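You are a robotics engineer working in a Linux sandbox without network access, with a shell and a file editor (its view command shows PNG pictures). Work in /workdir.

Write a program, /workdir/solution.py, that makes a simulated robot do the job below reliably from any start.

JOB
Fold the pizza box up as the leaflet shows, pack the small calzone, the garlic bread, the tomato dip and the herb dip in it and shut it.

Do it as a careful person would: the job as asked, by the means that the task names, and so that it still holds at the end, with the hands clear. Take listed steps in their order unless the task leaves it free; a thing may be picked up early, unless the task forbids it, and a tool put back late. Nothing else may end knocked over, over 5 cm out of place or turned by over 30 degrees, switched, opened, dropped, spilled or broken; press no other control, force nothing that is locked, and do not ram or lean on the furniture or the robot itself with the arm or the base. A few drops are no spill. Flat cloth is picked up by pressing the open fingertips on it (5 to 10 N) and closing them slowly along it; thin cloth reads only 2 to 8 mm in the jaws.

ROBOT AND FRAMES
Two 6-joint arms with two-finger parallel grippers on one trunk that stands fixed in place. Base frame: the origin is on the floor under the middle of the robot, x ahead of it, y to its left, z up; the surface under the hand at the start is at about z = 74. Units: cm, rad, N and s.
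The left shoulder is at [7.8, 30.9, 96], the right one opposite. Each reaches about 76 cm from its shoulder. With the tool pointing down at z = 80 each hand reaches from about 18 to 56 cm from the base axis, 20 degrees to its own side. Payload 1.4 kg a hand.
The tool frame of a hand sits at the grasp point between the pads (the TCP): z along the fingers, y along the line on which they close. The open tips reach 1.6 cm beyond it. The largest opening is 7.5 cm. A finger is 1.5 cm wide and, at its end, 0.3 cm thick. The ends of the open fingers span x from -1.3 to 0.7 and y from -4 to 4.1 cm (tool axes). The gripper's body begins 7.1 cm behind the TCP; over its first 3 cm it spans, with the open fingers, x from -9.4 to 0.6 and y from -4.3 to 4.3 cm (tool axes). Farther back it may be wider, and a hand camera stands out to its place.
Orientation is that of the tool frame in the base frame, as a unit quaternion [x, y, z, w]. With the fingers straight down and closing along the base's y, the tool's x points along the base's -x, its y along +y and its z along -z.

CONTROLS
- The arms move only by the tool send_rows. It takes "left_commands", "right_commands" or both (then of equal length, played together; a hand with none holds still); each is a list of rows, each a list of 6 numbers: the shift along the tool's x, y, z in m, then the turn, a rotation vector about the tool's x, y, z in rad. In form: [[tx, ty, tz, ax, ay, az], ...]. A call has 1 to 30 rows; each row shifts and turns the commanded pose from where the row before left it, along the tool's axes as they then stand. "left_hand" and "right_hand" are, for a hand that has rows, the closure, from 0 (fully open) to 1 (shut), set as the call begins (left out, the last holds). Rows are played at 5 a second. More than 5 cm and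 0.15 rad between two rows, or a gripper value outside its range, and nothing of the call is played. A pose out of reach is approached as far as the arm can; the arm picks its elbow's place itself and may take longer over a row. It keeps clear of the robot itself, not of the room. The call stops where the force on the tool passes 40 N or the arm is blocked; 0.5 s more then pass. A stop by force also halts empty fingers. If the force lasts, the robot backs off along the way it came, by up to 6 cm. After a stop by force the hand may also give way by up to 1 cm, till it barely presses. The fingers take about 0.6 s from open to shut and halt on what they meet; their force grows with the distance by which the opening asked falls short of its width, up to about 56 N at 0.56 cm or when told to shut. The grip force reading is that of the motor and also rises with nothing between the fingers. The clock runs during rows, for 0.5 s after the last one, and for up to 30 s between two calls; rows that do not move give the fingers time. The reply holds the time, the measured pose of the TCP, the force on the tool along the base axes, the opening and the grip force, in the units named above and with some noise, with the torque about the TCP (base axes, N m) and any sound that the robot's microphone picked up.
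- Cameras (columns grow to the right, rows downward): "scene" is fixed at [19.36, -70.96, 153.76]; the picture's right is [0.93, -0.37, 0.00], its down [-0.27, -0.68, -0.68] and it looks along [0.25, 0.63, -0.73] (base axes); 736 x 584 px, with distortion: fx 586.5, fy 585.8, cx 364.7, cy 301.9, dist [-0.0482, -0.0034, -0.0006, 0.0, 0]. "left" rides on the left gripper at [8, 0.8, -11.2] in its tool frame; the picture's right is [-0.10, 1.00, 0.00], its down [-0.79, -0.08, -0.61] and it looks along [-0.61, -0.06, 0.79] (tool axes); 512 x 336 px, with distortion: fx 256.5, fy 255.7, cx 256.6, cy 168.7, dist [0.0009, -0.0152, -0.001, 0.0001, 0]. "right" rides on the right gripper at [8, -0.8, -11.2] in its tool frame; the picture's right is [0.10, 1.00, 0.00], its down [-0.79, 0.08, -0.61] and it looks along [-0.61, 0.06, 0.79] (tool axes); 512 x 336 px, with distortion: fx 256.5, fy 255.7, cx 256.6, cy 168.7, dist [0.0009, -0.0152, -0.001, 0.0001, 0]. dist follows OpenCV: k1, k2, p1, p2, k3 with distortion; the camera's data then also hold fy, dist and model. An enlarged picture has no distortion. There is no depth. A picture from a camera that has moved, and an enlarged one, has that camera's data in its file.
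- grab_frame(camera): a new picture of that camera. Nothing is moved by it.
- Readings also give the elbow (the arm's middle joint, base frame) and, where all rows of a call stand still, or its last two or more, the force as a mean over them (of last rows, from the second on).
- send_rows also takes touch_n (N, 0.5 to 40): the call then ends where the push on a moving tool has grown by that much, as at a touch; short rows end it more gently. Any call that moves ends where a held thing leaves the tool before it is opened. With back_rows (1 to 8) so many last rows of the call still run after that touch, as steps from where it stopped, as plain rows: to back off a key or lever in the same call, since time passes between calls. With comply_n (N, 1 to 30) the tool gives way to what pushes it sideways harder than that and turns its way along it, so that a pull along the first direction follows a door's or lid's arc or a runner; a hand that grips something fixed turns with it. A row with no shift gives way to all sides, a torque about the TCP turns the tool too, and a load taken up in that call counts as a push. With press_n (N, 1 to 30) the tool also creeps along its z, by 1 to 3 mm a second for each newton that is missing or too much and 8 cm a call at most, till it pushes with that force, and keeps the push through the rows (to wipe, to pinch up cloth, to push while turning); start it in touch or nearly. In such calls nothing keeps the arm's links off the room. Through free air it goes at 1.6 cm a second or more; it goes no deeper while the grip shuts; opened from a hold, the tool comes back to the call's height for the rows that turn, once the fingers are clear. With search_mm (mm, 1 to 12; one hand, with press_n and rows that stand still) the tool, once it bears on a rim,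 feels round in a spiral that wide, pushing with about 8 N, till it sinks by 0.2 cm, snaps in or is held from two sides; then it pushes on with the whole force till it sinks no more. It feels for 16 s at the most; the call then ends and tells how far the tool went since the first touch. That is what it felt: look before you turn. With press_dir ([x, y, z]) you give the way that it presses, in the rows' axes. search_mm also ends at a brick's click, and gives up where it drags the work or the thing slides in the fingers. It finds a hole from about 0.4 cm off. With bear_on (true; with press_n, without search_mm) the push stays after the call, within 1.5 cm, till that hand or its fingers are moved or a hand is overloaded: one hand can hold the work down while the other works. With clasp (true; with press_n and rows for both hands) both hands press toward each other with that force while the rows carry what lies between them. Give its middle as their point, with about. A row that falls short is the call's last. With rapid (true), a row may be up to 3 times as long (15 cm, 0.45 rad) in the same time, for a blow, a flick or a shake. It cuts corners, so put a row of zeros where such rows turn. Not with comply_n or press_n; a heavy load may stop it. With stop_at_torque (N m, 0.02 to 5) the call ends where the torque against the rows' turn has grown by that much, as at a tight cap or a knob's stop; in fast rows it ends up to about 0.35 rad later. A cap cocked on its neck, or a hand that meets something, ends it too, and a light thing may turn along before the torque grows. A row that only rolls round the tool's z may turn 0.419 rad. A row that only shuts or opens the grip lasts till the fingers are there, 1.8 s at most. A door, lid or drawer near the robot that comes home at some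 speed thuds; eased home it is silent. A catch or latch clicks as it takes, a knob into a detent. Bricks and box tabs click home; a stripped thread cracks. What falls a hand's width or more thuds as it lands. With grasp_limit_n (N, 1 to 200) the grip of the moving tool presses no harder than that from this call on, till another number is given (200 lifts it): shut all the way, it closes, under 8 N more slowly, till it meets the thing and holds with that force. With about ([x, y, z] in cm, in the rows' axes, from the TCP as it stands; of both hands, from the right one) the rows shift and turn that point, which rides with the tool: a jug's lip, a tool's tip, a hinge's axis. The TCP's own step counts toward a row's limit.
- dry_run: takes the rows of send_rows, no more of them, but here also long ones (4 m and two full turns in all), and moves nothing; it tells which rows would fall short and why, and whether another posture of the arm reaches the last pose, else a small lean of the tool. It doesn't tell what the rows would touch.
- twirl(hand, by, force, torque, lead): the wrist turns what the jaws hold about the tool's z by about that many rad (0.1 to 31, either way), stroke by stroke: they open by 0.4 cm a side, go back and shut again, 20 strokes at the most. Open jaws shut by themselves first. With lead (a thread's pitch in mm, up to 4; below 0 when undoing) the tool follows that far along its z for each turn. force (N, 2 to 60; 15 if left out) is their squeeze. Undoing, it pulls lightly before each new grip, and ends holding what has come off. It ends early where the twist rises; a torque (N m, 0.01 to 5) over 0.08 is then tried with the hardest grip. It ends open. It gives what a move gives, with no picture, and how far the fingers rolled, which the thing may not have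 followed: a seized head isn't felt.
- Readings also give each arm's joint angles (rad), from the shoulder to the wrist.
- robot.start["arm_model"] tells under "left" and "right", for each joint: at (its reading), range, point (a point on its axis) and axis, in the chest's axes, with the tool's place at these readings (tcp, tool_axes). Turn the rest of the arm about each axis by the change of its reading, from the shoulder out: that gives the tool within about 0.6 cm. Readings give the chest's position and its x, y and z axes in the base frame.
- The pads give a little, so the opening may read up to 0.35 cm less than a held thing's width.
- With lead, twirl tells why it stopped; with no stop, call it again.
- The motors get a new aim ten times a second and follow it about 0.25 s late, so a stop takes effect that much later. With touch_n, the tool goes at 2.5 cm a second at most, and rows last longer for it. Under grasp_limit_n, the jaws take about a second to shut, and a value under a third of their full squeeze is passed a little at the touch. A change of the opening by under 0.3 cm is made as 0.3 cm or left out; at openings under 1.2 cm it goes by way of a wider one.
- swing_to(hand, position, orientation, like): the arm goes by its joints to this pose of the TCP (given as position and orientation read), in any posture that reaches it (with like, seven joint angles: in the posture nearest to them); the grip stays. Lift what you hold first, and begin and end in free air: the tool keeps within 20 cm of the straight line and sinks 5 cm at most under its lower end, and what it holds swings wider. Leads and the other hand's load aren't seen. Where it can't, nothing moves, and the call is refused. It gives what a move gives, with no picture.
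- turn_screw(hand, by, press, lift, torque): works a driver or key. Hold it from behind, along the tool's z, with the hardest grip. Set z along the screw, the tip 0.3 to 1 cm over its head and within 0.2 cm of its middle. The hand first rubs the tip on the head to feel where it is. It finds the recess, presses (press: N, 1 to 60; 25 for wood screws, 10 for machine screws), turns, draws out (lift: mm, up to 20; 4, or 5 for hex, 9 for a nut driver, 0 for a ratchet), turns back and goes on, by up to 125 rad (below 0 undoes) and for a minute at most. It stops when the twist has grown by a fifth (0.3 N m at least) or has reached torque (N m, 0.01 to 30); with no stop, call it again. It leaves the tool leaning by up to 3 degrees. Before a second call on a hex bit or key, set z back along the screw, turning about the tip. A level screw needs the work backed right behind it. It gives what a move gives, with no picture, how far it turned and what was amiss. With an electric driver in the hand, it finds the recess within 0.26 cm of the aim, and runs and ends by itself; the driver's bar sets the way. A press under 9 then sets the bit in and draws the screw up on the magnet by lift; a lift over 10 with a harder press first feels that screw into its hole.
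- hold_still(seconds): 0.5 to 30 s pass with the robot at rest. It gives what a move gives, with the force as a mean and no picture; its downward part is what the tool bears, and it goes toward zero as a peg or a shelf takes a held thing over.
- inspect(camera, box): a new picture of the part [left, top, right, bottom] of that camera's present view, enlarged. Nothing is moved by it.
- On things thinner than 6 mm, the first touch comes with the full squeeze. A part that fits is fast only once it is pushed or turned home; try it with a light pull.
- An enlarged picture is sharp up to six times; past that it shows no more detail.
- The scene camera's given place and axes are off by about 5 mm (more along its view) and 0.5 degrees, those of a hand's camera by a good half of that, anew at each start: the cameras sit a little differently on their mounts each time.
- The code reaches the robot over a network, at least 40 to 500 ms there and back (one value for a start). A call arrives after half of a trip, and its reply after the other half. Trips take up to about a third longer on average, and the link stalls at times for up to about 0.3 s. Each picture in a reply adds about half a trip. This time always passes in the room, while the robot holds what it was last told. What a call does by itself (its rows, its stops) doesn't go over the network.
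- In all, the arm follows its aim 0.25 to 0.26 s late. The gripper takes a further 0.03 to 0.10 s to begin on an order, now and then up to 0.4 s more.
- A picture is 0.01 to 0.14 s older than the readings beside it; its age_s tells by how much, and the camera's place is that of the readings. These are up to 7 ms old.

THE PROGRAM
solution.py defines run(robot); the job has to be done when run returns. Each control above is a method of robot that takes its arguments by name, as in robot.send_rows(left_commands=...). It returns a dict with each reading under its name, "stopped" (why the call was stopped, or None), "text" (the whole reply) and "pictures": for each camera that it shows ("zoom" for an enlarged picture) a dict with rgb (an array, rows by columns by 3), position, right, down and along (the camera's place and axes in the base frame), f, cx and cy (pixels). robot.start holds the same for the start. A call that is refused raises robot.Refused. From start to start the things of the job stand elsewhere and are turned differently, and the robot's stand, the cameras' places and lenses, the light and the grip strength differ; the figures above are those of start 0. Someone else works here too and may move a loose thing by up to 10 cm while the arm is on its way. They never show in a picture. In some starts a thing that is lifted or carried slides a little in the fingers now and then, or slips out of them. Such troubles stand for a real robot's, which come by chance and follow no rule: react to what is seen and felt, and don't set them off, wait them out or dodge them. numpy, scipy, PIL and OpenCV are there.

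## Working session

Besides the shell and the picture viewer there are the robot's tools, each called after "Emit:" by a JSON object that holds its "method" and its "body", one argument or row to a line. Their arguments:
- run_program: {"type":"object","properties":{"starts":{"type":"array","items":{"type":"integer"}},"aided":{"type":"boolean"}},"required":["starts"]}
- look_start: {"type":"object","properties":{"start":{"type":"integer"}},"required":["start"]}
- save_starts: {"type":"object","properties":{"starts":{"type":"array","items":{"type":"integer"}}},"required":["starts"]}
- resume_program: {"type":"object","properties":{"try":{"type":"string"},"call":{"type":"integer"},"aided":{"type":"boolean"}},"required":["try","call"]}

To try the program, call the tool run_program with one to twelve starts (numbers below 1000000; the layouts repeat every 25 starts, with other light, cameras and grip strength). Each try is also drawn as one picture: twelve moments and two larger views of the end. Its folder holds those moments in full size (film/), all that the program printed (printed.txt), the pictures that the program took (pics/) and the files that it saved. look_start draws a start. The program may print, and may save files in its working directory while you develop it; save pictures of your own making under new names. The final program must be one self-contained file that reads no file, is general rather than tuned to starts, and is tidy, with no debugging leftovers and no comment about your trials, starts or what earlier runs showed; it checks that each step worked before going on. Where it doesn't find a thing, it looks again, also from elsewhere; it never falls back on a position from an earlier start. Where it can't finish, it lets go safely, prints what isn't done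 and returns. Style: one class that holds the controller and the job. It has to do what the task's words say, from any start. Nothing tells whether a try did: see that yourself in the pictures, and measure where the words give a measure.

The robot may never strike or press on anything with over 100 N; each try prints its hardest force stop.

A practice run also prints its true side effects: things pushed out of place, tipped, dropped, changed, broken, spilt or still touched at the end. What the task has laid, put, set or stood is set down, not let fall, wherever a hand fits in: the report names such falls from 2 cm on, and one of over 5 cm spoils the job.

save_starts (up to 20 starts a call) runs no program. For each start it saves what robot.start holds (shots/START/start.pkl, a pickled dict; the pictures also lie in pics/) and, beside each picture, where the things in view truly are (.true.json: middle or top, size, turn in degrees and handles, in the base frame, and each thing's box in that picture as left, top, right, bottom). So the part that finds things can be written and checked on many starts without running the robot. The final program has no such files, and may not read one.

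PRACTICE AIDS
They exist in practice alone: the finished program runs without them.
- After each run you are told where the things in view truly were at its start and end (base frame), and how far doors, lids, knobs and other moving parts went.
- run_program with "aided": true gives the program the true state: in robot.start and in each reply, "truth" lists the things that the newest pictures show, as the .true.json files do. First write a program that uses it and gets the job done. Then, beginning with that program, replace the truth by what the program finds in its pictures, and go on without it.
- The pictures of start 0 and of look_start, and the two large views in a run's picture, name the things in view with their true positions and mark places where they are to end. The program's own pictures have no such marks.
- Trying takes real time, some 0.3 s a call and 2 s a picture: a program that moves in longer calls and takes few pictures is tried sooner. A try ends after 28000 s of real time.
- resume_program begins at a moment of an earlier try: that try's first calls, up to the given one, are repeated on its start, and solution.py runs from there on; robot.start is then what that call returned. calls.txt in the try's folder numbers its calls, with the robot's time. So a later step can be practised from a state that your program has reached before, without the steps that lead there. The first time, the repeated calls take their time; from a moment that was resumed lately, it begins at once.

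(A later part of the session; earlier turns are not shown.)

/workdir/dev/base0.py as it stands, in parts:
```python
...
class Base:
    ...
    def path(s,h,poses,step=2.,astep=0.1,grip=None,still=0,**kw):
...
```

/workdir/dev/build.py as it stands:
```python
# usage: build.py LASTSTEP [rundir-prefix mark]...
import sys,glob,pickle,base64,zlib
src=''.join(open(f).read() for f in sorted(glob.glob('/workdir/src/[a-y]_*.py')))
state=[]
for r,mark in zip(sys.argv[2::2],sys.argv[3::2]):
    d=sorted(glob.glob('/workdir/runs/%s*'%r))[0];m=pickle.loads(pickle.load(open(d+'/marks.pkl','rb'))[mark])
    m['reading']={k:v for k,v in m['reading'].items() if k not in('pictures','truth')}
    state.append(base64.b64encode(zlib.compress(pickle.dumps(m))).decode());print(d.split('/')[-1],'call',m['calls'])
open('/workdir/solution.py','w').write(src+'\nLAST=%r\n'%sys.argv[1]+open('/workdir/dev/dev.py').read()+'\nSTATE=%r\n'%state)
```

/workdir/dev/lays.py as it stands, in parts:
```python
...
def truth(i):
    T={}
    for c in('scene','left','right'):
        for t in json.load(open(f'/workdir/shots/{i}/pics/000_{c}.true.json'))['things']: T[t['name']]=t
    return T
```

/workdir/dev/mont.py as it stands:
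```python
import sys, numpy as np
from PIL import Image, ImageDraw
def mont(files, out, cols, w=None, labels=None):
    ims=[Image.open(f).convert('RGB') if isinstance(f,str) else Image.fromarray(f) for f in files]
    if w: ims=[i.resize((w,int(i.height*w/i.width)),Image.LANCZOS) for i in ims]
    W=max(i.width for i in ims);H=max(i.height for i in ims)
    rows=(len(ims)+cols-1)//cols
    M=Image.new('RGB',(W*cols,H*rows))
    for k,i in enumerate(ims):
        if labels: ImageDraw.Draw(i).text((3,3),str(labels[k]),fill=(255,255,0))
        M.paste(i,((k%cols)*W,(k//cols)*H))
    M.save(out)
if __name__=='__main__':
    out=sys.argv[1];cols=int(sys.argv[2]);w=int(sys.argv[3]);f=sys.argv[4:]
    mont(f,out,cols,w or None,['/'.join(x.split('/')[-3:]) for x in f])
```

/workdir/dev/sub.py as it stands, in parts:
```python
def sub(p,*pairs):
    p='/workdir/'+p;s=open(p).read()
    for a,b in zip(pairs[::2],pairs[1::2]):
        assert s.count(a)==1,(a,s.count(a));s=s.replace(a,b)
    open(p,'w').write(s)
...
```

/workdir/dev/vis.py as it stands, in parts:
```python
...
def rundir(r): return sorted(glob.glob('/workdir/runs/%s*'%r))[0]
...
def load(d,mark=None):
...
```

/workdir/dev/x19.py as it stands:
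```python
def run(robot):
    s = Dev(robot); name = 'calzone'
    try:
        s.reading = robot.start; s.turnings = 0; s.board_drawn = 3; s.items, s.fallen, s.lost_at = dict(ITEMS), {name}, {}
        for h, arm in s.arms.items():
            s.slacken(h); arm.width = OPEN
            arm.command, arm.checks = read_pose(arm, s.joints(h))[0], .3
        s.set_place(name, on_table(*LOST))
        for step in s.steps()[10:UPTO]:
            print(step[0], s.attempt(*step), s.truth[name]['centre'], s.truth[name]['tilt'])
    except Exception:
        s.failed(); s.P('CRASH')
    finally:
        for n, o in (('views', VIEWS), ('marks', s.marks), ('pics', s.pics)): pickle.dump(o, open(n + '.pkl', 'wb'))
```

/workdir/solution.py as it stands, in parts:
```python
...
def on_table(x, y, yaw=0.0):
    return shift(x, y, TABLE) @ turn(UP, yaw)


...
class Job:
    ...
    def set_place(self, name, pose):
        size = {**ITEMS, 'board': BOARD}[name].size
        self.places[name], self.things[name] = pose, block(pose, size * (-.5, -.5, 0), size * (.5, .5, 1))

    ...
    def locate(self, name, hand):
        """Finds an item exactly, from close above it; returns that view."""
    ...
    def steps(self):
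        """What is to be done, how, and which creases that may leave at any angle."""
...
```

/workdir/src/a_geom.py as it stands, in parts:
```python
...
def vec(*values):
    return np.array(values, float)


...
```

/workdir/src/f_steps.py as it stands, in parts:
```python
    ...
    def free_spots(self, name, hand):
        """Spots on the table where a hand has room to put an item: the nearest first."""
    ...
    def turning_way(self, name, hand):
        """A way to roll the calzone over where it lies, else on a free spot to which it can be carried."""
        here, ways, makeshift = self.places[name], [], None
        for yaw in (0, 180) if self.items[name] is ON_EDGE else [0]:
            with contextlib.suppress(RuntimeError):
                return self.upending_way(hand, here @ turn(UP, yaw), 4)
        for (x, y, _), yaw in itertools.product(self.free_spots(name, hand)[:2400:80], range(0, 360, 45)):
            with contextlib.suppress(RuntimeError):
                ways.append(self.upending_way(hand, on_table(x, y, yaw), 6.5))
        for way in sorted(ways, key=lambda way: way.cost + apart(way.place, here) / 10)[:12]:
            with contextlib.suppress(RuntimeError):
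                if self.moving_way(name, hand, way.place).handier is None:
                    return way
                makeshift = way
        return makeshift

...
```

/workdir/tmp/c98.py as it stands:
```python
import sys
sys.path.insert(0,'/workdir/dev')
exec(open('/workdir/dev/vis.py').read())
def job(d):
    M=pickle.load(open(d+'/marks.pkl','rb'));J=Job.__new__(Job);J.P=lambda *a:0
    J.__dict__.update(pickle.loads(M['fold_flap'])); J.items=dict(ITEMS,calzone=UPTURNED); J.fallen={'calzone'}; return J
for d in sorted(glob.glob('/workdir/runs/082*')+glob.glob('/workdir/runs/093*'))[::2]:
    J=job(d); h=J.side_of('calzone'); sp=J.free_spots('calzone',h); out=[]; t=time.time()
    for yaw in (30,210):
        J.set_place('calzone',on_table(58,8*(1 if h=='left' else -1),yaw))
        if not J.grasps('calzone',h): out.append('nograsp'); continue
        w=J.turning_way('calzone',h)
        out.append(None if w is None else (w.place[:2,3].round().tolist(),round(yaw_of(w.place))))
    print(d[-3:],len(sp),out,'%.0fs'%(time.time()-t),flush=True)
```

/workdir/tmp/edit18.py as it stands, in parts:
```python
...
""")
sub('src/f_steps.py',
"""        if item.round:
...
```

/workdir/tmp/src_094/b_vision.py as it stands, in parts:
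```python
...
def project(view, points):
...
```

```bash
cd /workdir && export OMP_NUM_THREADS=1 && python3 - <<'E'
import sys
sys.path.insert(0,'/workdir/dev')
from sub import sub
sub('src/f_steps.py',"""        for (x, y, _), yaw in itertools.product(self.free_spots(name, hand)[:2400:80], range(0, 360, 45)):
""","""        spots = self.free_spots(name, hand)
        for (x, y, _), yaw in itertools.product(spots[::len(spots) // 60 + 1], range(0, 360, 30)):
""","[:12]:","[:40:2]:")
E
timeout 560 python3 tmp/c98.py; python3 dev/build.py shut 077_start110 fold_flap && cat dev/x19.py >> solution.py && echo "LOST,UPTO=(48,5),11" >> solution.py
```

```text
131 1186 [([29.0, 54.0], 0), ([29.0, 54.0], 0)] 19s
133 277 [([37.0, 44.0], 30), ([40.0, 51.0], 30)] 29s
135 1520 [None, None] 100s
137 617 [([54.0, 26.0], 0), ([54.0, 26.0], 0)] 21s
139 2360 [([33.0, 45.0], 30), ([36.0, 48.0], -150)] 8s
141 832 [([44.0, 45.0], 60), ([40.0, 46.0], 150)] 9s
109 2127 [([40.0, 40.0], 30), ([46.0, 44.0], 180)] 13s
115 1147 [([53.0, 39.0], 60), ([38.0, 47.0], 180)] 28s
144 1192 [([38.0, 43.0], 30), ([42.0, 47.0], 180)] 5s
147 1257 [([43.0, 48.0], 150), ([41.0, 41.0], 180)] 11s
152 2772 [([40.0, 52.0], 120), ([40.0, 52.0], 120)] 32s
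077_start110 call 1141
```

Emit:
{"method": "resume_program", "body": {
  "try": "077_start110",
  "call": 1188,
  "aided": true
}}

```text
start 110: the program ran to its end; ended at 1595 s after 172 calls; force stops 0; side effects: none; picture: runs/103_start110/film.png
truly, at the start (base frame, cm): pizza box middle [45.8, -5.3, 74.1], turned -13.0 degrees; small calzone middle [61.8, 41.9, 76.5], turned 139.0 degrees; pizza box inside top [45.9, -5.1, 74.3], turned -13.0 degrees; garlic bread middle [51.9, 50.7, 76.2], turned 139.0 degrees; tomato dip middle [36.9, -32.8, 75.5], turned 127.0 degrees; herb dip middle [54.3, -40.0, 75.5], turned -11.0 degrees; pizza box left front ear middle [31.1, -14.9, 74.1], turned to -0.0 degrees (shut 90.0, open 0.0); pizza box front wall middle [42.9, -17.6, 74.1], turned to -0.0 degrees (shut 90.0, open 0.0); pizza box wall top middle [42.2, -20.3, 74.1], turned to -0.0 degrees (shut 90.0, open 0.0); pizza box inner wall middle [41.6, -23.0, 74.1], turned to 0.0 degrees (shut 90.0, open 0.0); pizza box left side middle [34.0, -2.5, 74.1], turned to 0.0 degrees (shut 90.0, open 0.0); pizza box right front ear middle [54.6, -20.5, 74.1], turned to -0.0 degrees (shut 90.0, open 0.0); pizza box right side middle [57.6, -8.1, 74.1], turned to 0.0 degrees (shut 90.0, open 0.0); pizza box left back ear middle [37.0, 9.7, 74.1], turned to 0.0 degrees (shut 90.0, open 0.0); pizza box back wall middle [48.8, 7.0, 74.1], turned to -0.0 degrees (shut 90.0, open 0.0); pizza box right back ear middle [60.5, 4.1, 74.1], turned to 0.0 degrees (shut 90.0, open 0.0)
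truly, at the end (base frame, cm): pizza box middle [39.3, -11.8, 74.1], turned 12.0 degrees; small calzone middle [35.9, -9.5, 75.8], turned 91.0 degrees; pizza box inside top [39.3, -11.7, 74.3], turned 12.0 degrees; garlic bread middle [51.9, 50.7, 76.2], turned 139.0 degrees; tomato dip middle [31.7, -50.6, 75.5], turned 127.0 degrees; herb dip middle [49.5, -50.7, 75.5], turned -26.0 degrees; pizza box left back ear middle [30.5, -3.9, 76.6], turned to 94.9 degrees (shut 90.0, open 0.0); pizza box left side middle [29.9, -13.9, 76.6], turned to 89.2 degrees (shut 90.0, open 0.0); pizza box wall top middle [41.4, -21.5, 79.1], turned to 88.6 degrees (shut 90.0, open 0.0); pizza box back wall middle [36.6, 0.5, 74.2], turned to 0.4 degrees (shut 90.0, open 0.0); pizza box right back ear middle [44.0, -0.9, 76.6], turned to 93.2 degrees (shut 90.0, open 0.0); pizza box inner wall middle [41.3, -21.1, 76.7], turned to 90.6 degrees (shut 90.0, open 0.0); pizza box front wall middle [41.5, -21.8, 76.6], turned to 89.4 degrees (shut 90.0, open 0.0); pizza box right side middle [48.8, -9.8, 76.6], turned to 89.3 degrees (shut 90.0, open 0.0); pizza box left lid wing middle [25.0, 10.5, 76.9], turned to 88.5 degrees (shut 90.0, open 0.0); pizza box lid middle [34.0, 12.3, 74.9], turned to 3.8 degrees (shut 90.0, open 0.0)
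truly, parts that move: pizza box left front ear turns from 90 (shut) to 0 (open) degrees: -0 at the start, -0 to 89.6 on the way, 89.6 at the end; pizza box front wall turns from 90 (shut) to 0 (open) degrees: -0 at the start, -0 to 89.4 on the way, 89.4 at the end; pizza box wall top turns from 90 (shut) to 0 (open) degrees: -0 at the start, -0 to 88.6 on the way, 88.6 at the end; pizza box inner wall turns from 90 (shut) to 0 (open) degrees: 0 at the start, 0 to 90.6 on the way, 90.6 at the end; pizza box left side turns from 90 (shut) to 0 (open) degrees: 0 at the start, 0 to 89.2 on the way, 89.2 at the end; pizza box right front ear turns from 90 (shut) to 0 (open) degrees: -0 at the start, -0 to 89.6 on the way, 89.6 at the end; pizza box right side turns from 90 (shut) to 0 (open) degrees: 0 at the start, 0 to 89.3 on the way, 89.3 at the end; pizza box left back ear turns from 90 (shut) to 0 (open) degrees: 0 at the start, 0 to 94.9 on the way, 94.9 at the end
pack the calzone True [35.9, -9.5, 75.8] 0
```

```bash
cd /workdir && export OMP_NUM_THREADS=1 && cat > tmp/rec.sh <<'E'
cut -c1-130 runs/$1*/log.txt | sed 's/\[[0-9. ]*\]$//; s/calzone/c/; s/ e \[[^]]*\]//' | awk '{ if ($1 ~ /^carry/) {c=$0} else { if (c) print c; c=""; print } }' | head -${2:-40}
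E
sh tmp/rec.sh 103
```

```text
spot c 0.90 [46.72 3.24 28. ] 0.0 ^
carry-shift c 18.3 2.8 4.6 
spot c 0.92 [46.72 3.24 28. ] 0.0 ^
carry-shift c 18.3 2.8 4.6 
spot c 0.68 [47.48 4. 24. ] 1.0 ^
 picked 3.3 N l [8.4 13.9 0.5] F [0 0 1] w4.96 lfe=90 fr=89 to=89 in=91 ls=89 rfe=90 rs=89 lbe=95 rbe=120 lw=88 
 set l [8.9 14. 0.8] F [0 0 2] w4.68 rbe=96 li=2
spot c 0.90 [47.52 4.04 108. ] 0.0 ^
carry c 2.5 7.5 6.6 
spot c 0.91 [47.68 4.04 112. ] 0.0 ^
carry c 3.3 7.5 6.6 
spot c 0.84 [47.48 3.84 112. ] 0.0 ^
 picked 4.0 N l [9.2 15.4 0.4] F [1 -1 0] w5.02
 set l [6.1 49.8 0.7] F [0 0 1] w5.02
spot c 0.87 [40.98 37.66 60. ] 0.0 ^
spot c 0.90 [49.38 32.74 244. ] 0.0 
spot c 0.91 [49.7 33.06 248. ] 0.0 
carry c 1.2 6.1 5.6 
spot c 0.92 [49.34 33.02 244. ] 0.0 
 picked 3.3 N l [14.4 43.6 0.4] F [0 0 1] w4.77
 set l [-3.6 3. 0.6] F [-1 1 2] w4.77 rbe=93
look 1310 0.58 [39.7 -11.6 13.4] li=16(4) rfe=98(90)
spot c 0.92 [36.27 -9.29 92. ] 0.27 
```

```bash
cd /workdir && export OMP_NUM_THREADS=1 && cp -r src tmp/src_103 && python3 - <<'E'
s=open('/workdir/dev/x19.py').read()
s=s.replace("        for step in s.steps()","        s.set_place('garlic bread', on_table(43, -8)); s.locate('garlic bread', 'left'); s.set_place('board', on_table(61.38, 36.4, 78))\n        for step in s.steps()")
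open('/workdir/dev/x21.py','w').write(s)
E
python3 dev/build.py shut 077_start109 fold_flap && cat dev/x21.py >> solution.py && echo "LOST,UPTO=(54,2),None" >> solution.py
```

```text
077_start109 call 1326
```

Emit:
{"method": "resume_program", "body": {
  "try": "077_start109",
  "call": 1484,
  "aided": true
}}

```text
start 109: the program ran to its end; ended at 2276 s after 483 calls; force stops 0; side effects: pz calzone broken; picture: runs/104_start109/film.png
truly, at the start (base frame, cm): pizza box middle [44.6, -3.1, 74.1], turned 24.0 degrees; small calzone middle [64.8, 44.2, 76.5], turned -100.0 degrees; pizza box inside top [44.5, -3.0, 74.3], turned 24.0 degrees; garlic bread middle [62.5, 31.2, 76.2], turned -100.0 degrees; tomato dip middle [58.7, -36.8, 75.5], turned 29.0 degrees; herb dip middle [43.4, -39.8, 75.5], turned -109.0 degrees; pizza box left front ear middle [38.8, -19.7, 74.1], turned to -0.0 degrees (shut 90.0, open 0.0); pizza box left side middle [33.5, -8.1, 74.1], turned to 0.0 degrees (shut 90.0, open 0.0); pizza box front wall middle [49.8, -14.6, 74.1], turned to -0.0 degrees (shut 90.0, open 0.0); pizza box wall top middle [50.9, -17.2, 74.1], turned to -0.0 degrees (shut 90.0, open 0.0); pizza box inner wall middle [52.1, -19.7, 74.1], turned to 0.0 degrees (shut 90.0, open 0.0); pizza box left back ear middle [28.4, 3.3, 74.1], turned to 0.0 degrees (shut 90.0, open 0.0); pizza box lid flap middle [29.6, 30.0, 74.1], turned to 0.0 degrees (shut 90.0, open 0.0); pizza box back wall middle [39.4, 8.4, 74.1], turned to -0.0 degrees (shut 90.0, open 0.0); pizza box right front ear middle [60.9, -9.7, 74.1], turned to -0.0 degrees (shut 90.0, open 0.0); pizza box right side middle [55.6, 1.9, 74.1], turned to 0.0 degrees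 (shut 90.0, open 0.0)
truly, at the end (base frame, cm): pizza box middle [39.8, -10.3, 74.1], turned 6.0 degrees; pizza box left front ear middle [34.1, -20.8, 76.6], turned to 89.6 degrees (shut 90.0, open 0.0); pizza box wall top middle [40.8, -20.1, 79.1], turned to 87.1 degrees (shut 90.0, open 0.0); pizza box front wall middle [40.9, -20.4, 76.6], turned to 89.4 degrees (shut 90.0, open 0.0); pizza box inner wall middle [40.8, -19.7, 76.7], turned to 92.0 degrees (shut 90.0, open 0.0); pizza box lid flap middle [40.7, -19.3, 76.4], turned to 85.5 degrees (shut 90.0, open 0.0); pizza box left side middle [30.2, -11.3, 76.6], turned to 89.6 degrees (shut 90.0, open 0.0); pizza box left lid wing middle [30.5, -10.9, 76.8], turned to 88.4 degrees (shut 90.0, open 0.0); pizza box lid middle [39.7, -9.6, 78.7], turned to 94.2 degrees (shut 90.0, open 0.0); serving board middle [60.4, 37.7, 74.5], turned 170.0 degrees; pizza box right side middle [49.4, -9.3, 76.6], turned to 89.6 degrees (shut 90.0, open 0.0); pizza box back wall middle [38.7, -0.1, 76.6], turned to 87.7 degrees (shut 90.0, open 0.0)
truly, parts that move: pizza box left front ear turns from 90 (shut) to 0 (open) degrees: -0 at the start, -29.7 to 138.6 on the way, 89.6 at the end; pizza box left side turns from 90 (shut) to 0 (open) degrees: 0 at the start, 0 to 143.3 on the way, 89.6 at the end; pizza box front wall turns from 90 (shut) to 0 (open) degrees: -0 at the start, -0 to 93 on the way, 89.4 at the end; pizza box wall top turns from 90 (shut) to 0 (open) degrees: -0 at the start, -2.1 to 98.3 on the way, 87.1 at the end; pizza box inner wall turns from 90 (shut) to 0 (open) degrees: 0 at the start, -1.5 to 110.2 on the way, 92 at the end; pizza box left back ear turns from 90 (shut) to 0 (open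) degrees: 0 at the start, -16.6 to 146.9 on the way, 89.4 at the end; pizza box lid flap turns from 90 (shut) to 0 (open) degrees: 0 at the start, -20.2 to 110 on the way, 85.5 at the end; pizza box back wall turns from 90 (shut) to 0 (open) degrees: -0 at the start, -3.7 to 90.6 on the way, 87.7 at the end
The calzone slipped out of the fingers.
pack the calzone True [37.2, -8.3, 75.8] 1
pack the garlic bread True [37.2, -8.3, 75.8] 1
pack the tomato dip True [37.1, -8.3, 75.8] 1
pack the herb dip True [37.1, -8.3, 75.8] 1
shut the box True [36.9, -8.1, 75.8] 1
```

```bash
cd /workdir; sh tmp/rec.sh 104 45; ls runs/077_start109
```

```text
spot garlic bread 0.82 [43.8 -8.32 96. ] 0.27 
spot c 0.92 [54.32 -1.36 248. ] 0.0 ^
carry-shift c 17.5 5.5 3.3 
spot c 0.90 [54.32 -1.36 248. ] 0.0 ^
carry-shift c 17.5 5.5 3.3 
spot c 0.83 [54.12 -1.4 248. ] 0.0 ^
!! 1366 stopped in row 12 (left hand): the held thing left the tool; the comma
 picked 0.8 N l [16.8 10.9 1.6] F [2 0 -1] w3.22 lfe=90 ls=89 fr=89 to=88 in=91 lbe=88 fl=58 ba=6 rfe=90 rs=89 li=
spot c 0.78 [55.12 -1.68 252. ] 0.0 ^
carry-shift c 13.9 7.9 3.3 
spot c 0.85 [55.24 -2.2 248. ] 0.0 ^
 picked 7.5 N l [15.8 7.9 1.5] F [-3 2 0] w3.83
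 set l [15.9 8.5 1.6] F [0 0 2] w3.80
spot c 0.76 [56.24 -2.96 296. ] 0.0 ^
carry c 5.2 1.3 3.7 
spot c 0.74 [56.08 -3.12 296. ] 0.0 ^
carry c 5.8 1.3 3.6 
spot c 0.88 [55.88 -2.36 308. ] 0.0 ^
 picked 4.0 N l [16.6 6.4 0.4] F [-1 2 2] w4.41
!! 1441 stopped in row 30 (left hand): the held thing left the tool; the comma
spot c 0.77 [48.92 32.91 356. ] 0.0 ^
carry c 0.0 0.2 1.7 
spot c 0.77 [48.6 32.91 356. ] 0.0 ^
carry c 0.0 0.2 1.6 
spot c 0.76 [49.84 32.71 340. ] 0.0 ^
 picked 2.7 N l [12.9 43.4 0.7] F [0 0 0] w4.47
 set l [5.4 54. 0.6] F [0 0 3] w4.47
spot c 0.77 [40.82 43.16 20. ] 0.0 ^
spot c 0.76 [40.47 43.44 20. ] 0.0 ^
spot c 0.85 [43.32 36.84 204. ] 0.0 
spot c 0.84 [43.48 36.84 204. ] 0.0 
carry c 0.0 4.4 4.9 
spot c 0.85 [43.28 36.96 204. ] 0.0 
 picked 4.5 N l [8.1 47.7 0.4] F [1 0 0] w4.18
 set l [-3.8 3.2 1. ] F [-1 0 2] w4.15
look 1578 0.76 [39.8 -11.7 5.6] lfe=96(90) rfe=98(90)
spot c 0.90 [36.85 -9.41 92. ] 0.27 
spot tomato dip 0.68 [53.66 -50.18 0. ] 0.0 
carry tomato dip 0.4 2.2 2.3 
spot tomato dip 0.57 [53.46 -50.38 0. ] 0.0 
 picked 6.5 N r [9.5 -39.2 0.6] F [2 0 0] w4.52
 set r [-5.6 -4.8 1.3] F [1 0 1] w4.52
look 1642 0.79 [39.7 -11.7 5.4] rfe=97(90)
spot tomato dip 0.66 [34.94 -16.55 0. ] 0.27 
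spot herb dip 0.61 [36.34 -50.5 0. ] 0.0 
calls.txt
film
film.png
log.txt
marks.pkl
pics
pics.pkl
printed.txt
sent.pkl
solution.py
views.pkl
```

```bash
cd /workdir && diff -rq src tmp/src_103; sed -n '/def grip/,/def pinch/p' src/*.py | head -30; sed -n '/def release/,/^    def /p' src/*.py; sed -n '/def holds/,/def pick/p' src/f_steps.py
```

```text
    def grip(self, hand, width, rows=2, **settings):
        """Sets the opening and returns what it comes to."""
        self.arms[hand].width = width
        self.send({hand: self.staying(hand, rows)}, **settings)
        return self.reading[hand + '_grip_width']

    def pinch(self, hand, squeeze=200, rows=3):
    def release(self, hand, width=OPEN):
        """Lets the arm go slack where it is, so that it does not jump, and opens the hand."""
        self.slacken(hand)
        self.grip(hand, self.arms[hand].width, rows=1)
        self.grip(hand, width, grasp_limit_n=200)

    def back_off(self, hand, distance):
    def holds(self, hand):
        return self.reading[hand + '_grip_width'] > self.arms[hand].width + .3

    def close_on(self, item, way):
        """Lowers the hand around an item, for domed food till it touches down, and shuts it gently."""
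        hand, grasp, size = way.hand, way.poses[1], item.size[1]
        opening = size + (.9 if way.handier is None else 1.7)
        self.follow(hand, shift(0, 0, .9) @ grasp, pace=1)
        self.settle(hand, .25)
        self.follow(hand, grasp, width=opening, pace=.4)
        if item.taken_at:
            self.settle(hand, .2)
        else:
            self.push(hand, -4 * UP)
            self.slacken(hand)
            self.push(hand, -3 * UP)
        width = self.grip(hand, size - 2.2, rows=12, grasp_limit_n=item.squeeze)
        self.note('picked %.1f N' % self.reading[hand + '_finger_force'], hand)
        return self.holds(hand) and width < opening - .7

    def pick(self, name, hand, plan):
```

```bash
cd /workdir && export OMP_NUM_THREADS=1 && cat > tmp/v104.py <<'E'
import sys
sys.path.insert(0,'/workdir/dev')
exec(open('/workdir/dev/vis.py').read())
J,V=load(rundir('104'))
ims=[]
for v in V:
    if v.call<1470 and v.camera=='left' and 'calzone' in v.truth:
        t=v.truth['calzone']; x,y=project(v,vec(*t['centre'])[None])[0]
        if not(30<x<480 and 20<y<260): continue
        im=cv2.getRectSubPix(v.rgb,(200,160),(float(x),float(y)))
        im=cv2.resize(im,(400,320),interpolation=cv2.INTER_CUBIC); cv2.putText(im,'%d %s'%(v.call,t['size']),(5,20),0,.6,(255,0,0),2); ims.append(im)
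ims=ims[:12]
while len(ims)%4: ims.append(ims[0]*0)
cv2.imwrite('tmp/v104.png',np.vstack([np.hstack(ims[i:i+4]) for i in range(0,len(ims),4)])[...,::-1])
E
python3 tmp/v104.py
```

```text
(no output)
```

View /workdir/tmp/v104.png

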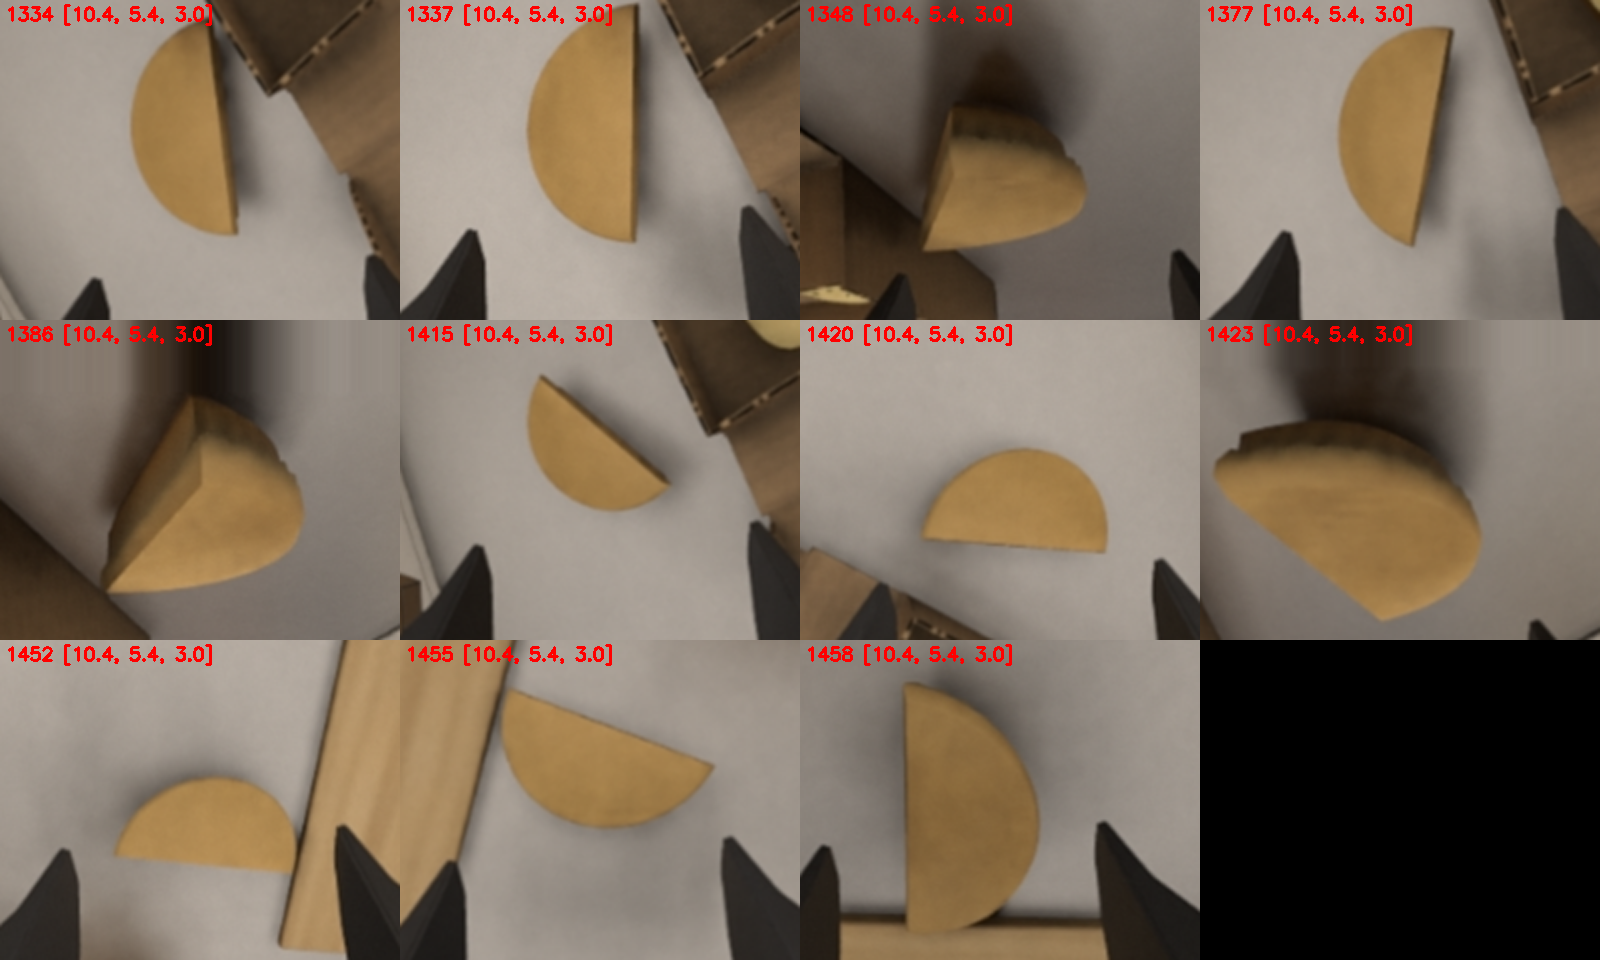

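```bash
cd /workdir && export OMP_NUM_THREADS=1; python3 dev/final.py; python3 -m pyflakes solution.py 2>&1 | head; grep -n -i "truth\|open(\|pickle\|self\.P(\|self\.note\|tracked\|trial\|start [0-9]\|TODO\|debug" solution.py | head; grep -n "^class \|^def run" solution.py; awk 'length>110' solution.py | wc -l; sed -n 1,28p solution.py; sed -n '/def turning_way/,/def make_room/p' solution.py; cp solution.py tmp/final_105.py
```

```text
2648 lines; over 110: 1 over 120: []
python3.13: No module named pyflakes
782:class Job:
2647:def run(robot):
1
"""Folds the pizza box, packs it and shuts it.

The arms are first calibrated on pictures of the flat blank. The hand at the blank's front wall is
then the front hand, the one at its lid the rear hand; the near side is the one toward the robot.
Each step is planned from where the cameras show the box, and checked by fitting a jointed model
of it to new pictures. Lengths are in cm, angles in degrees, joints in rad and forces in N.
"""
import contextlib
import functools
import itertools
import re
from types import SimpleNamespace

import cv2
import numpy as np
from scipy.optimize import least_squares
from scipy.sparse.csgraph import dijkstra
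from scipy.spatial.distance import cdist
from scipy.spatial.transform import Rotation

HANDS = ('left', 'right')
OTHER = {'left': 'right', 'right': 'left'}
TABLE = 74.0
EX, EY, UP = np.eye(3)


# ---------------------------------------------------------------- poses (4 x 4 matrices)

    def turning_way(self, name, hand):
        """A way to roll the calzone over where it lies, else on a free spot to which it can be carried."""
        here, ways, makeshift = self.places[name], [], None
        for yaw in (0, 180) if self.items[name] is ON_EDGE else [0]:
            with contextlib.suppress(RuntimeError):
                return self.upending_way(hand, here @ turn(UP, yaw), 4)
        spots = self.free_spots(name, hand)
        for (x, y, _), yaw in itertools.product(spots[::len(spots) // 60 + 1], range(0, 360, 30)):
            with contextlib.suppress(RuntimeError):
                ways.append(self.upending_way(hand, on_table(x, y, yaw), 6.5))
        for way in sorted(ways, key=lambda way: way.cost + apart(way.place, here) / 10)[:40:2]:
            with contextlib.suppress(RuntimeError):
                if self.moving_way(name, hand, way.place).handier is None:
                    return way
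                makeshift = way
        return makeshift

    def set_upright(self, name, hand):
        """A calzone that has fallen on its back or edge is turned the right way up."""
        while self.items[name] is not ITEMS[name] and self.turnings < 12:
            self.turnings += 1
            way = self.turning_way(name, hand)
            if way is None:
                return
            if not apart(way.place, self.places[name]):
                self.travel(hand, way.poses[0], 0)
                self.follow(hand, shift(0, 0, 1) @ way.poses[1], pace=1)
                self.settle(hand, .2)
                self.follow(hand, way.poses[1:], pace=.4)
                self.set_place(name, way.place @ shift(0, -6, 0))
            else:
                self.move_item(name, hand, way.place)
            self.locate(name, hand)
            if self.items[name] is ON_EDGE and self.places[name][:, 1] @ way.place[:, 1] < 0:
                self.set_place(name, self.places[name] @ turn(UP, 180))

    def make_room(self):
```

```bash
cd /workdir && python3 - <<'E'
import ast,builtins,re,collections
s=open('solution.py').read(); t=ast.parse(s)
stored={n.id for n in ast.walk(t) if isinstance(n,ast.Name) and not isinstance(n.ctx,ast.Load)}|{a.arg for a in ast.walk(t) if isinstance(a,ast.arg)}
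defs={n.name for n in ast.walk(t) if isinstance(n,(ast.FunctionDef,ast.ClassDef))}
imps={(a.asname or a.name) for n in ast.walk(t) if isinstance(n,(ast.Import,ast.ImportFrom)) for a in n.names}
exc={n.name for n in ast.walk(t) if isinstance(n,ast.ExceptHandler)}
loaded={n.id for n in ast.walk(t) if isinstance(n,ast.Name) and isinstance(n.ctx,ast.Load)}
attrs={n.attr for n in ast.walk(t) if isinstance(n,ast.Attribute)}
print('undefined',loaded-stored-defs-imps-exc-set(dir(builtins)))
print('unused',(stored|defs|imps)-loaded-attrs)
sa=[n for n in ast.walk(t) if isinstance(n,ast.Attribute) and isinstance(n.value,ast.Name) and n.value.id=='self']
print('self undefined',{n.attr for n in sa if isinstance(n.ctx,ast.Load)}-{n.attr for n in sa if not isinstance(n.ctx,ast.Load)}-defs)
E
```

```text
undefined set()
unused {'_', '__init__'}
self undefined set()
```

Emit:
{"method": "run_program", "body": {
  "starts": [153,154]
}}

```text
start 153: the program ran to its end; ended at 1668 s after 1349 calls; force stops 0; side effects: none; picture: runs/105_start153/film.png
truly, at the start (base frame, cm): pizza box middle [33.2, -4.2, 74.1], turned 0.0 degrees; small calzone middle [41.9, 45.3, 76.5], turned 132.0 degrees; pizza box inside top [33.2, -4.0, 74.3], turned 0.0 degrees; garlic bread middle [33.1, 55.1, 76.2], turned 132.0 degrees; tomato dip middle [40.1, -32.6, 75.5], turned -47.0 degrees; herb dip middle [39.2, -46.2, 75.5], turned 153.0 degrees; pizza box front wall middle [33.2, -16.8, 74.1], turned to -0.0 degrees (shut 90.0, open 0.0); pizza box wall top middle [33.3, -19.6, 74.1], turned to -0.0 degrees (shut 90.0, open 0.0); pizza box inner wall middle [33.3, -22.3, 74.1], turned to 0.0 degrees (shut 90.0, open 0.0); pizza box left front ear middle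 [21.1, -16.9, 74.1], turned to -0.0 degrees (shut 90.0, open 0.0); pizza box lid middle [33.1, 20.6, 74.1], turned to 0.0 degrees (shut 90.0, open 0.0); pizza box left side middle [21.1, -4.2, 74.1], turned to 0.0 degrees (shut 90.0, open 0.0); pizza box back wall middle [33.2, 8.5, 74.1], turned to -0.0 degrees (shut 90.0, open 0.0); pizza box left lid wing middle [22.0, 20.9, 74.1], turned to 0.0 degrees (shut 90.0, open 0.0); pizza box right front ear middle [45.3, -16.9, 74.1], turned to -0.0 degrees (shut 90.0, open 0.0); pizza box left back ear middle [21.1, 8.4, 74.1], turned to 0.0 degrees (shut 90.0, open 0.0)
truly, at the end (base frame, cm): pizza box middle [40.1, -11.0, 74.1], turned 5.0 degrees; pizza box left front ear middle [34.3, -21.4, 76.6], turned to 89.6 degrees (shut 90.0, open 0.0); serving board middle [38.0, 49.8, 74.5], turned 42.0 degrees; pizza box wall top middle [41.0, -20.8, 79.1], turned to 87.3 degrees (shut 90.0, open 0.0); pizza box front wall middle [41.0, -21.1, 76.6], turned to 89.4 degrees (shut 90.0, open 0.0); pizza box inner wall middle [41.0, -20.4, 76.7], turned to 91.9 degrees (shut 90.0, open 0.0); pizza box lid flap middle [40.9, -20.0, 76.4], turned to 85.4 degrees (shut 90.0, open 0.0); pizza box left side middle [30.5, -11.8, 76.6], turned to 89.6 degrees (shut 90.0, open 0.0); pizza box left lid wing middle [30.9, -11.4, 76.8], turned to 88.1 degrees (shut 90.0, open 0.0); pizza box lid middle [40.1, -10.3, 78.7], turned to 94.4 degrees (shut 90.0, open 0.0); pizza box right lid wing middle [49.3, -9.8, 76.8], turned to 88.4 degrees (shut 90.0, open 0.0); pizza box right side middle [49.8, -10.2, 76.6], turned to 89.6 degrees (shut 90.0, open 0.0); pizza box left back ear middle [32.4, -1.8, 76.6], turned to 89.6 degrees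 (shut 90.0, open 0.0); pizza box back wall middle [39.3, -0.8, 76.6], turned to 87.6 degrees (shut 90.0, open 0.0)
truly, parts that move: pizza box front wall turns from 90 (shut) to 0 (open) degrees: -0 at the start, -0 to 93.2 on the way, 89.4 at the end; pizza box wall top turns from 90 (shut) to 0 (open) degrees: -0 at the start, -1.5 to 98.4 on the way, 87.3 at the end; pizza box inner wall turns from 90 (shut) to 0 (open) degrees: 0 at the start, -1.5 to 110.3 on the way, 91.9 at the end; pizza box left front ear turns from 90 (shut) to 0 (open) degrees: -0 at the start, -32.5 to 138 on the way, 89.6 at the end; pizza box lid turns from 90 (shut) to 0 (open) degrees: 0 at the start, -1.5 to 94.4 on the way, 94.4 at the end; pizza box left side turns from 90 (shut) to 0 (open) degrees: 0 at the start, 0 to 143.1 on the way, 89.6 at the end; pizza box back wall turns from 90 (shut) to 0 (open) degrees: -0 at the start, -1.6 to 90.6 on the way, 87.6 at the end; pizza box left lid wing turns from 90 (shut) to 0 (open) degrees: 0 at the start, -0.6 to 147.8 on the way, 88.1 at the end
The box is packed and shut.

start 154: the program ran to its end; ended at 2024 s after 1401 calls; force stops 0; side effects: none; picture: runs/105_start154/film.png
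truly, at the start (base frame, cm): pizza box middle [40.2, -16.0, 74.1], turned -7.0 degrees; small calzone middle [50.5, 41.5, 76.5], turned 38.0 degrees; pizza box inside top [40.3, -15.8, 74.3], turned -7.0 degrees; garlic bread middle [61.0, 49.5, 76.2], turned 38.0 degrees; tomato dip middle [33.6, -42.6, 75.5], turned 169.0 degrees; herb dip middle [35.6, -53.4, 75.5], turned 59.0 degrees; pizza box left front ear middle [26.7, -27.1, 74.1], turned to -0.0 degrees (shut 90.0, open 0.0); pizza box front wall middle [38.7, -28.5, 74.1], turned to -0.0 degrees (shut 90.0, open 0.0); pizza box left side middle [28.2, -14.5, 74.1], turned to 0.0 degrees (shut 90.0, open 0.0); pizza box wall top middle [38.3, -31.3, 74.1], turned to -0.0 degrees (shut 90.0, open 0.0); pizza box inner wall middle [38.0, -34.0, 74.1], turned to 0.0 degrees (shut 90.0, open 0.0); pizza box right front ear middle [50.7, -30.1, 74.1], turned to -0.0 degrees (shut 90.0, open 0.0); pizza box right side middle [52.3, -17.5, 74.1], turned to 0.0 degrees (shut 90.0, open 0.0); pizza box left back ear middle [29.8, -2.0, 74.1], turned to 0.0 degrees (shut 90.0, open 0.0); pizza box back wall middle [41.8, -3.5, 74.1], turned to -0.0 degrees (shut 90.0, open 0.0); serving board middle [55.3, 45.0, 74.5], turned -52.0 degrees
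truly, at the end (base frame, cm): pizza box middle [39.8, -11.7, 74.1], turned 4.0 degrees; pizza box left front ear middle [33.8, -22.0, 76.6], turned to 89.6 degrees (shut 90.0, open 0.0); pizza box wall top middle [40.6, -21.5, 79.1], turned to 87.3 degrees (shut 90.0, open 0.0); pizza box front wall middle [40.6, -21.8, 76.6], turned to 89.4 degrees (shut 90.0, open 0.0); pizza box inner wall middle [40.5, -21.1, 76.7], turned to 91.9 degrees (shut 90.0, open 0.0); pizza box left side middle [30.2, -12.4, 76.6], turned to 89.6 degrees (shut 90.0, open 0.0); pizza box left lid wing middle [30.6, -12.0, 76.8], turned to 88.6 degrees (shut 90.0, open 0.0); serving board middle [55.3, 45.0, 74.5], turned -52.0 degrees; pizza box lid middle [39.8, -11.0, 78.7], turned to 94.4 degrees (shut 90.0, open 0.0); pizza box right lid wing middle [49.0, -10.5, 76.8], turned to 88.3 degrees (shut 90.0, open 0.0); pizza box right side middle [49.4, -10.9, 76.6], turned to 89.6 degrees (shut 90.0, open 0.0); pizza box back wall middle [39.0, -1.5, 76.6], turned to 87.5 degrees (shut 90.0, open 0.0)
truly, parts that move: pizza box left front ear turns from 90 (shut) to 0 (open) degrees: -0 at the start, -30.4 to 135 on the way, 89.6 at the end; pizza box front wall turns from 90 (shut) to 0 (open) degrees: -0 at the start, -0 to 93 on the way, 89.4 at the end; pizza box left side turns from 90 (shut) to 0 (open) degrees: 0 at the start, 0 to 142.6 on the way, 89.6 at the end; pizza box wall top turns from 90 (shut) to 0 (open) degrees: -0 at the start, -1.4 to 98.4 on the way, 87.3 at the end; pizza box inner wall turns from 90 (shut) to 0 (open) degrees: 0 at the start, -1.5 to 109.2 on the way, 91.9 at the end; pizza box right front ear turns from 90 (shut) to 0 (open) degrees: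 -0 at the start, -30.8 to 143.4 on the way, 89.6 at the end; pizza box right side turns from 90 (shut) to 0 (open) degrees: 0 at the start, 0 to 145.8 on the way, 89.6 at the end; pizza box left back ear turns from 90 (shut) to 0 (open) degrees: 0 at the start, -14.2 to 151.2 on the way, 89.5 at the end
The box is packed and shut.
```

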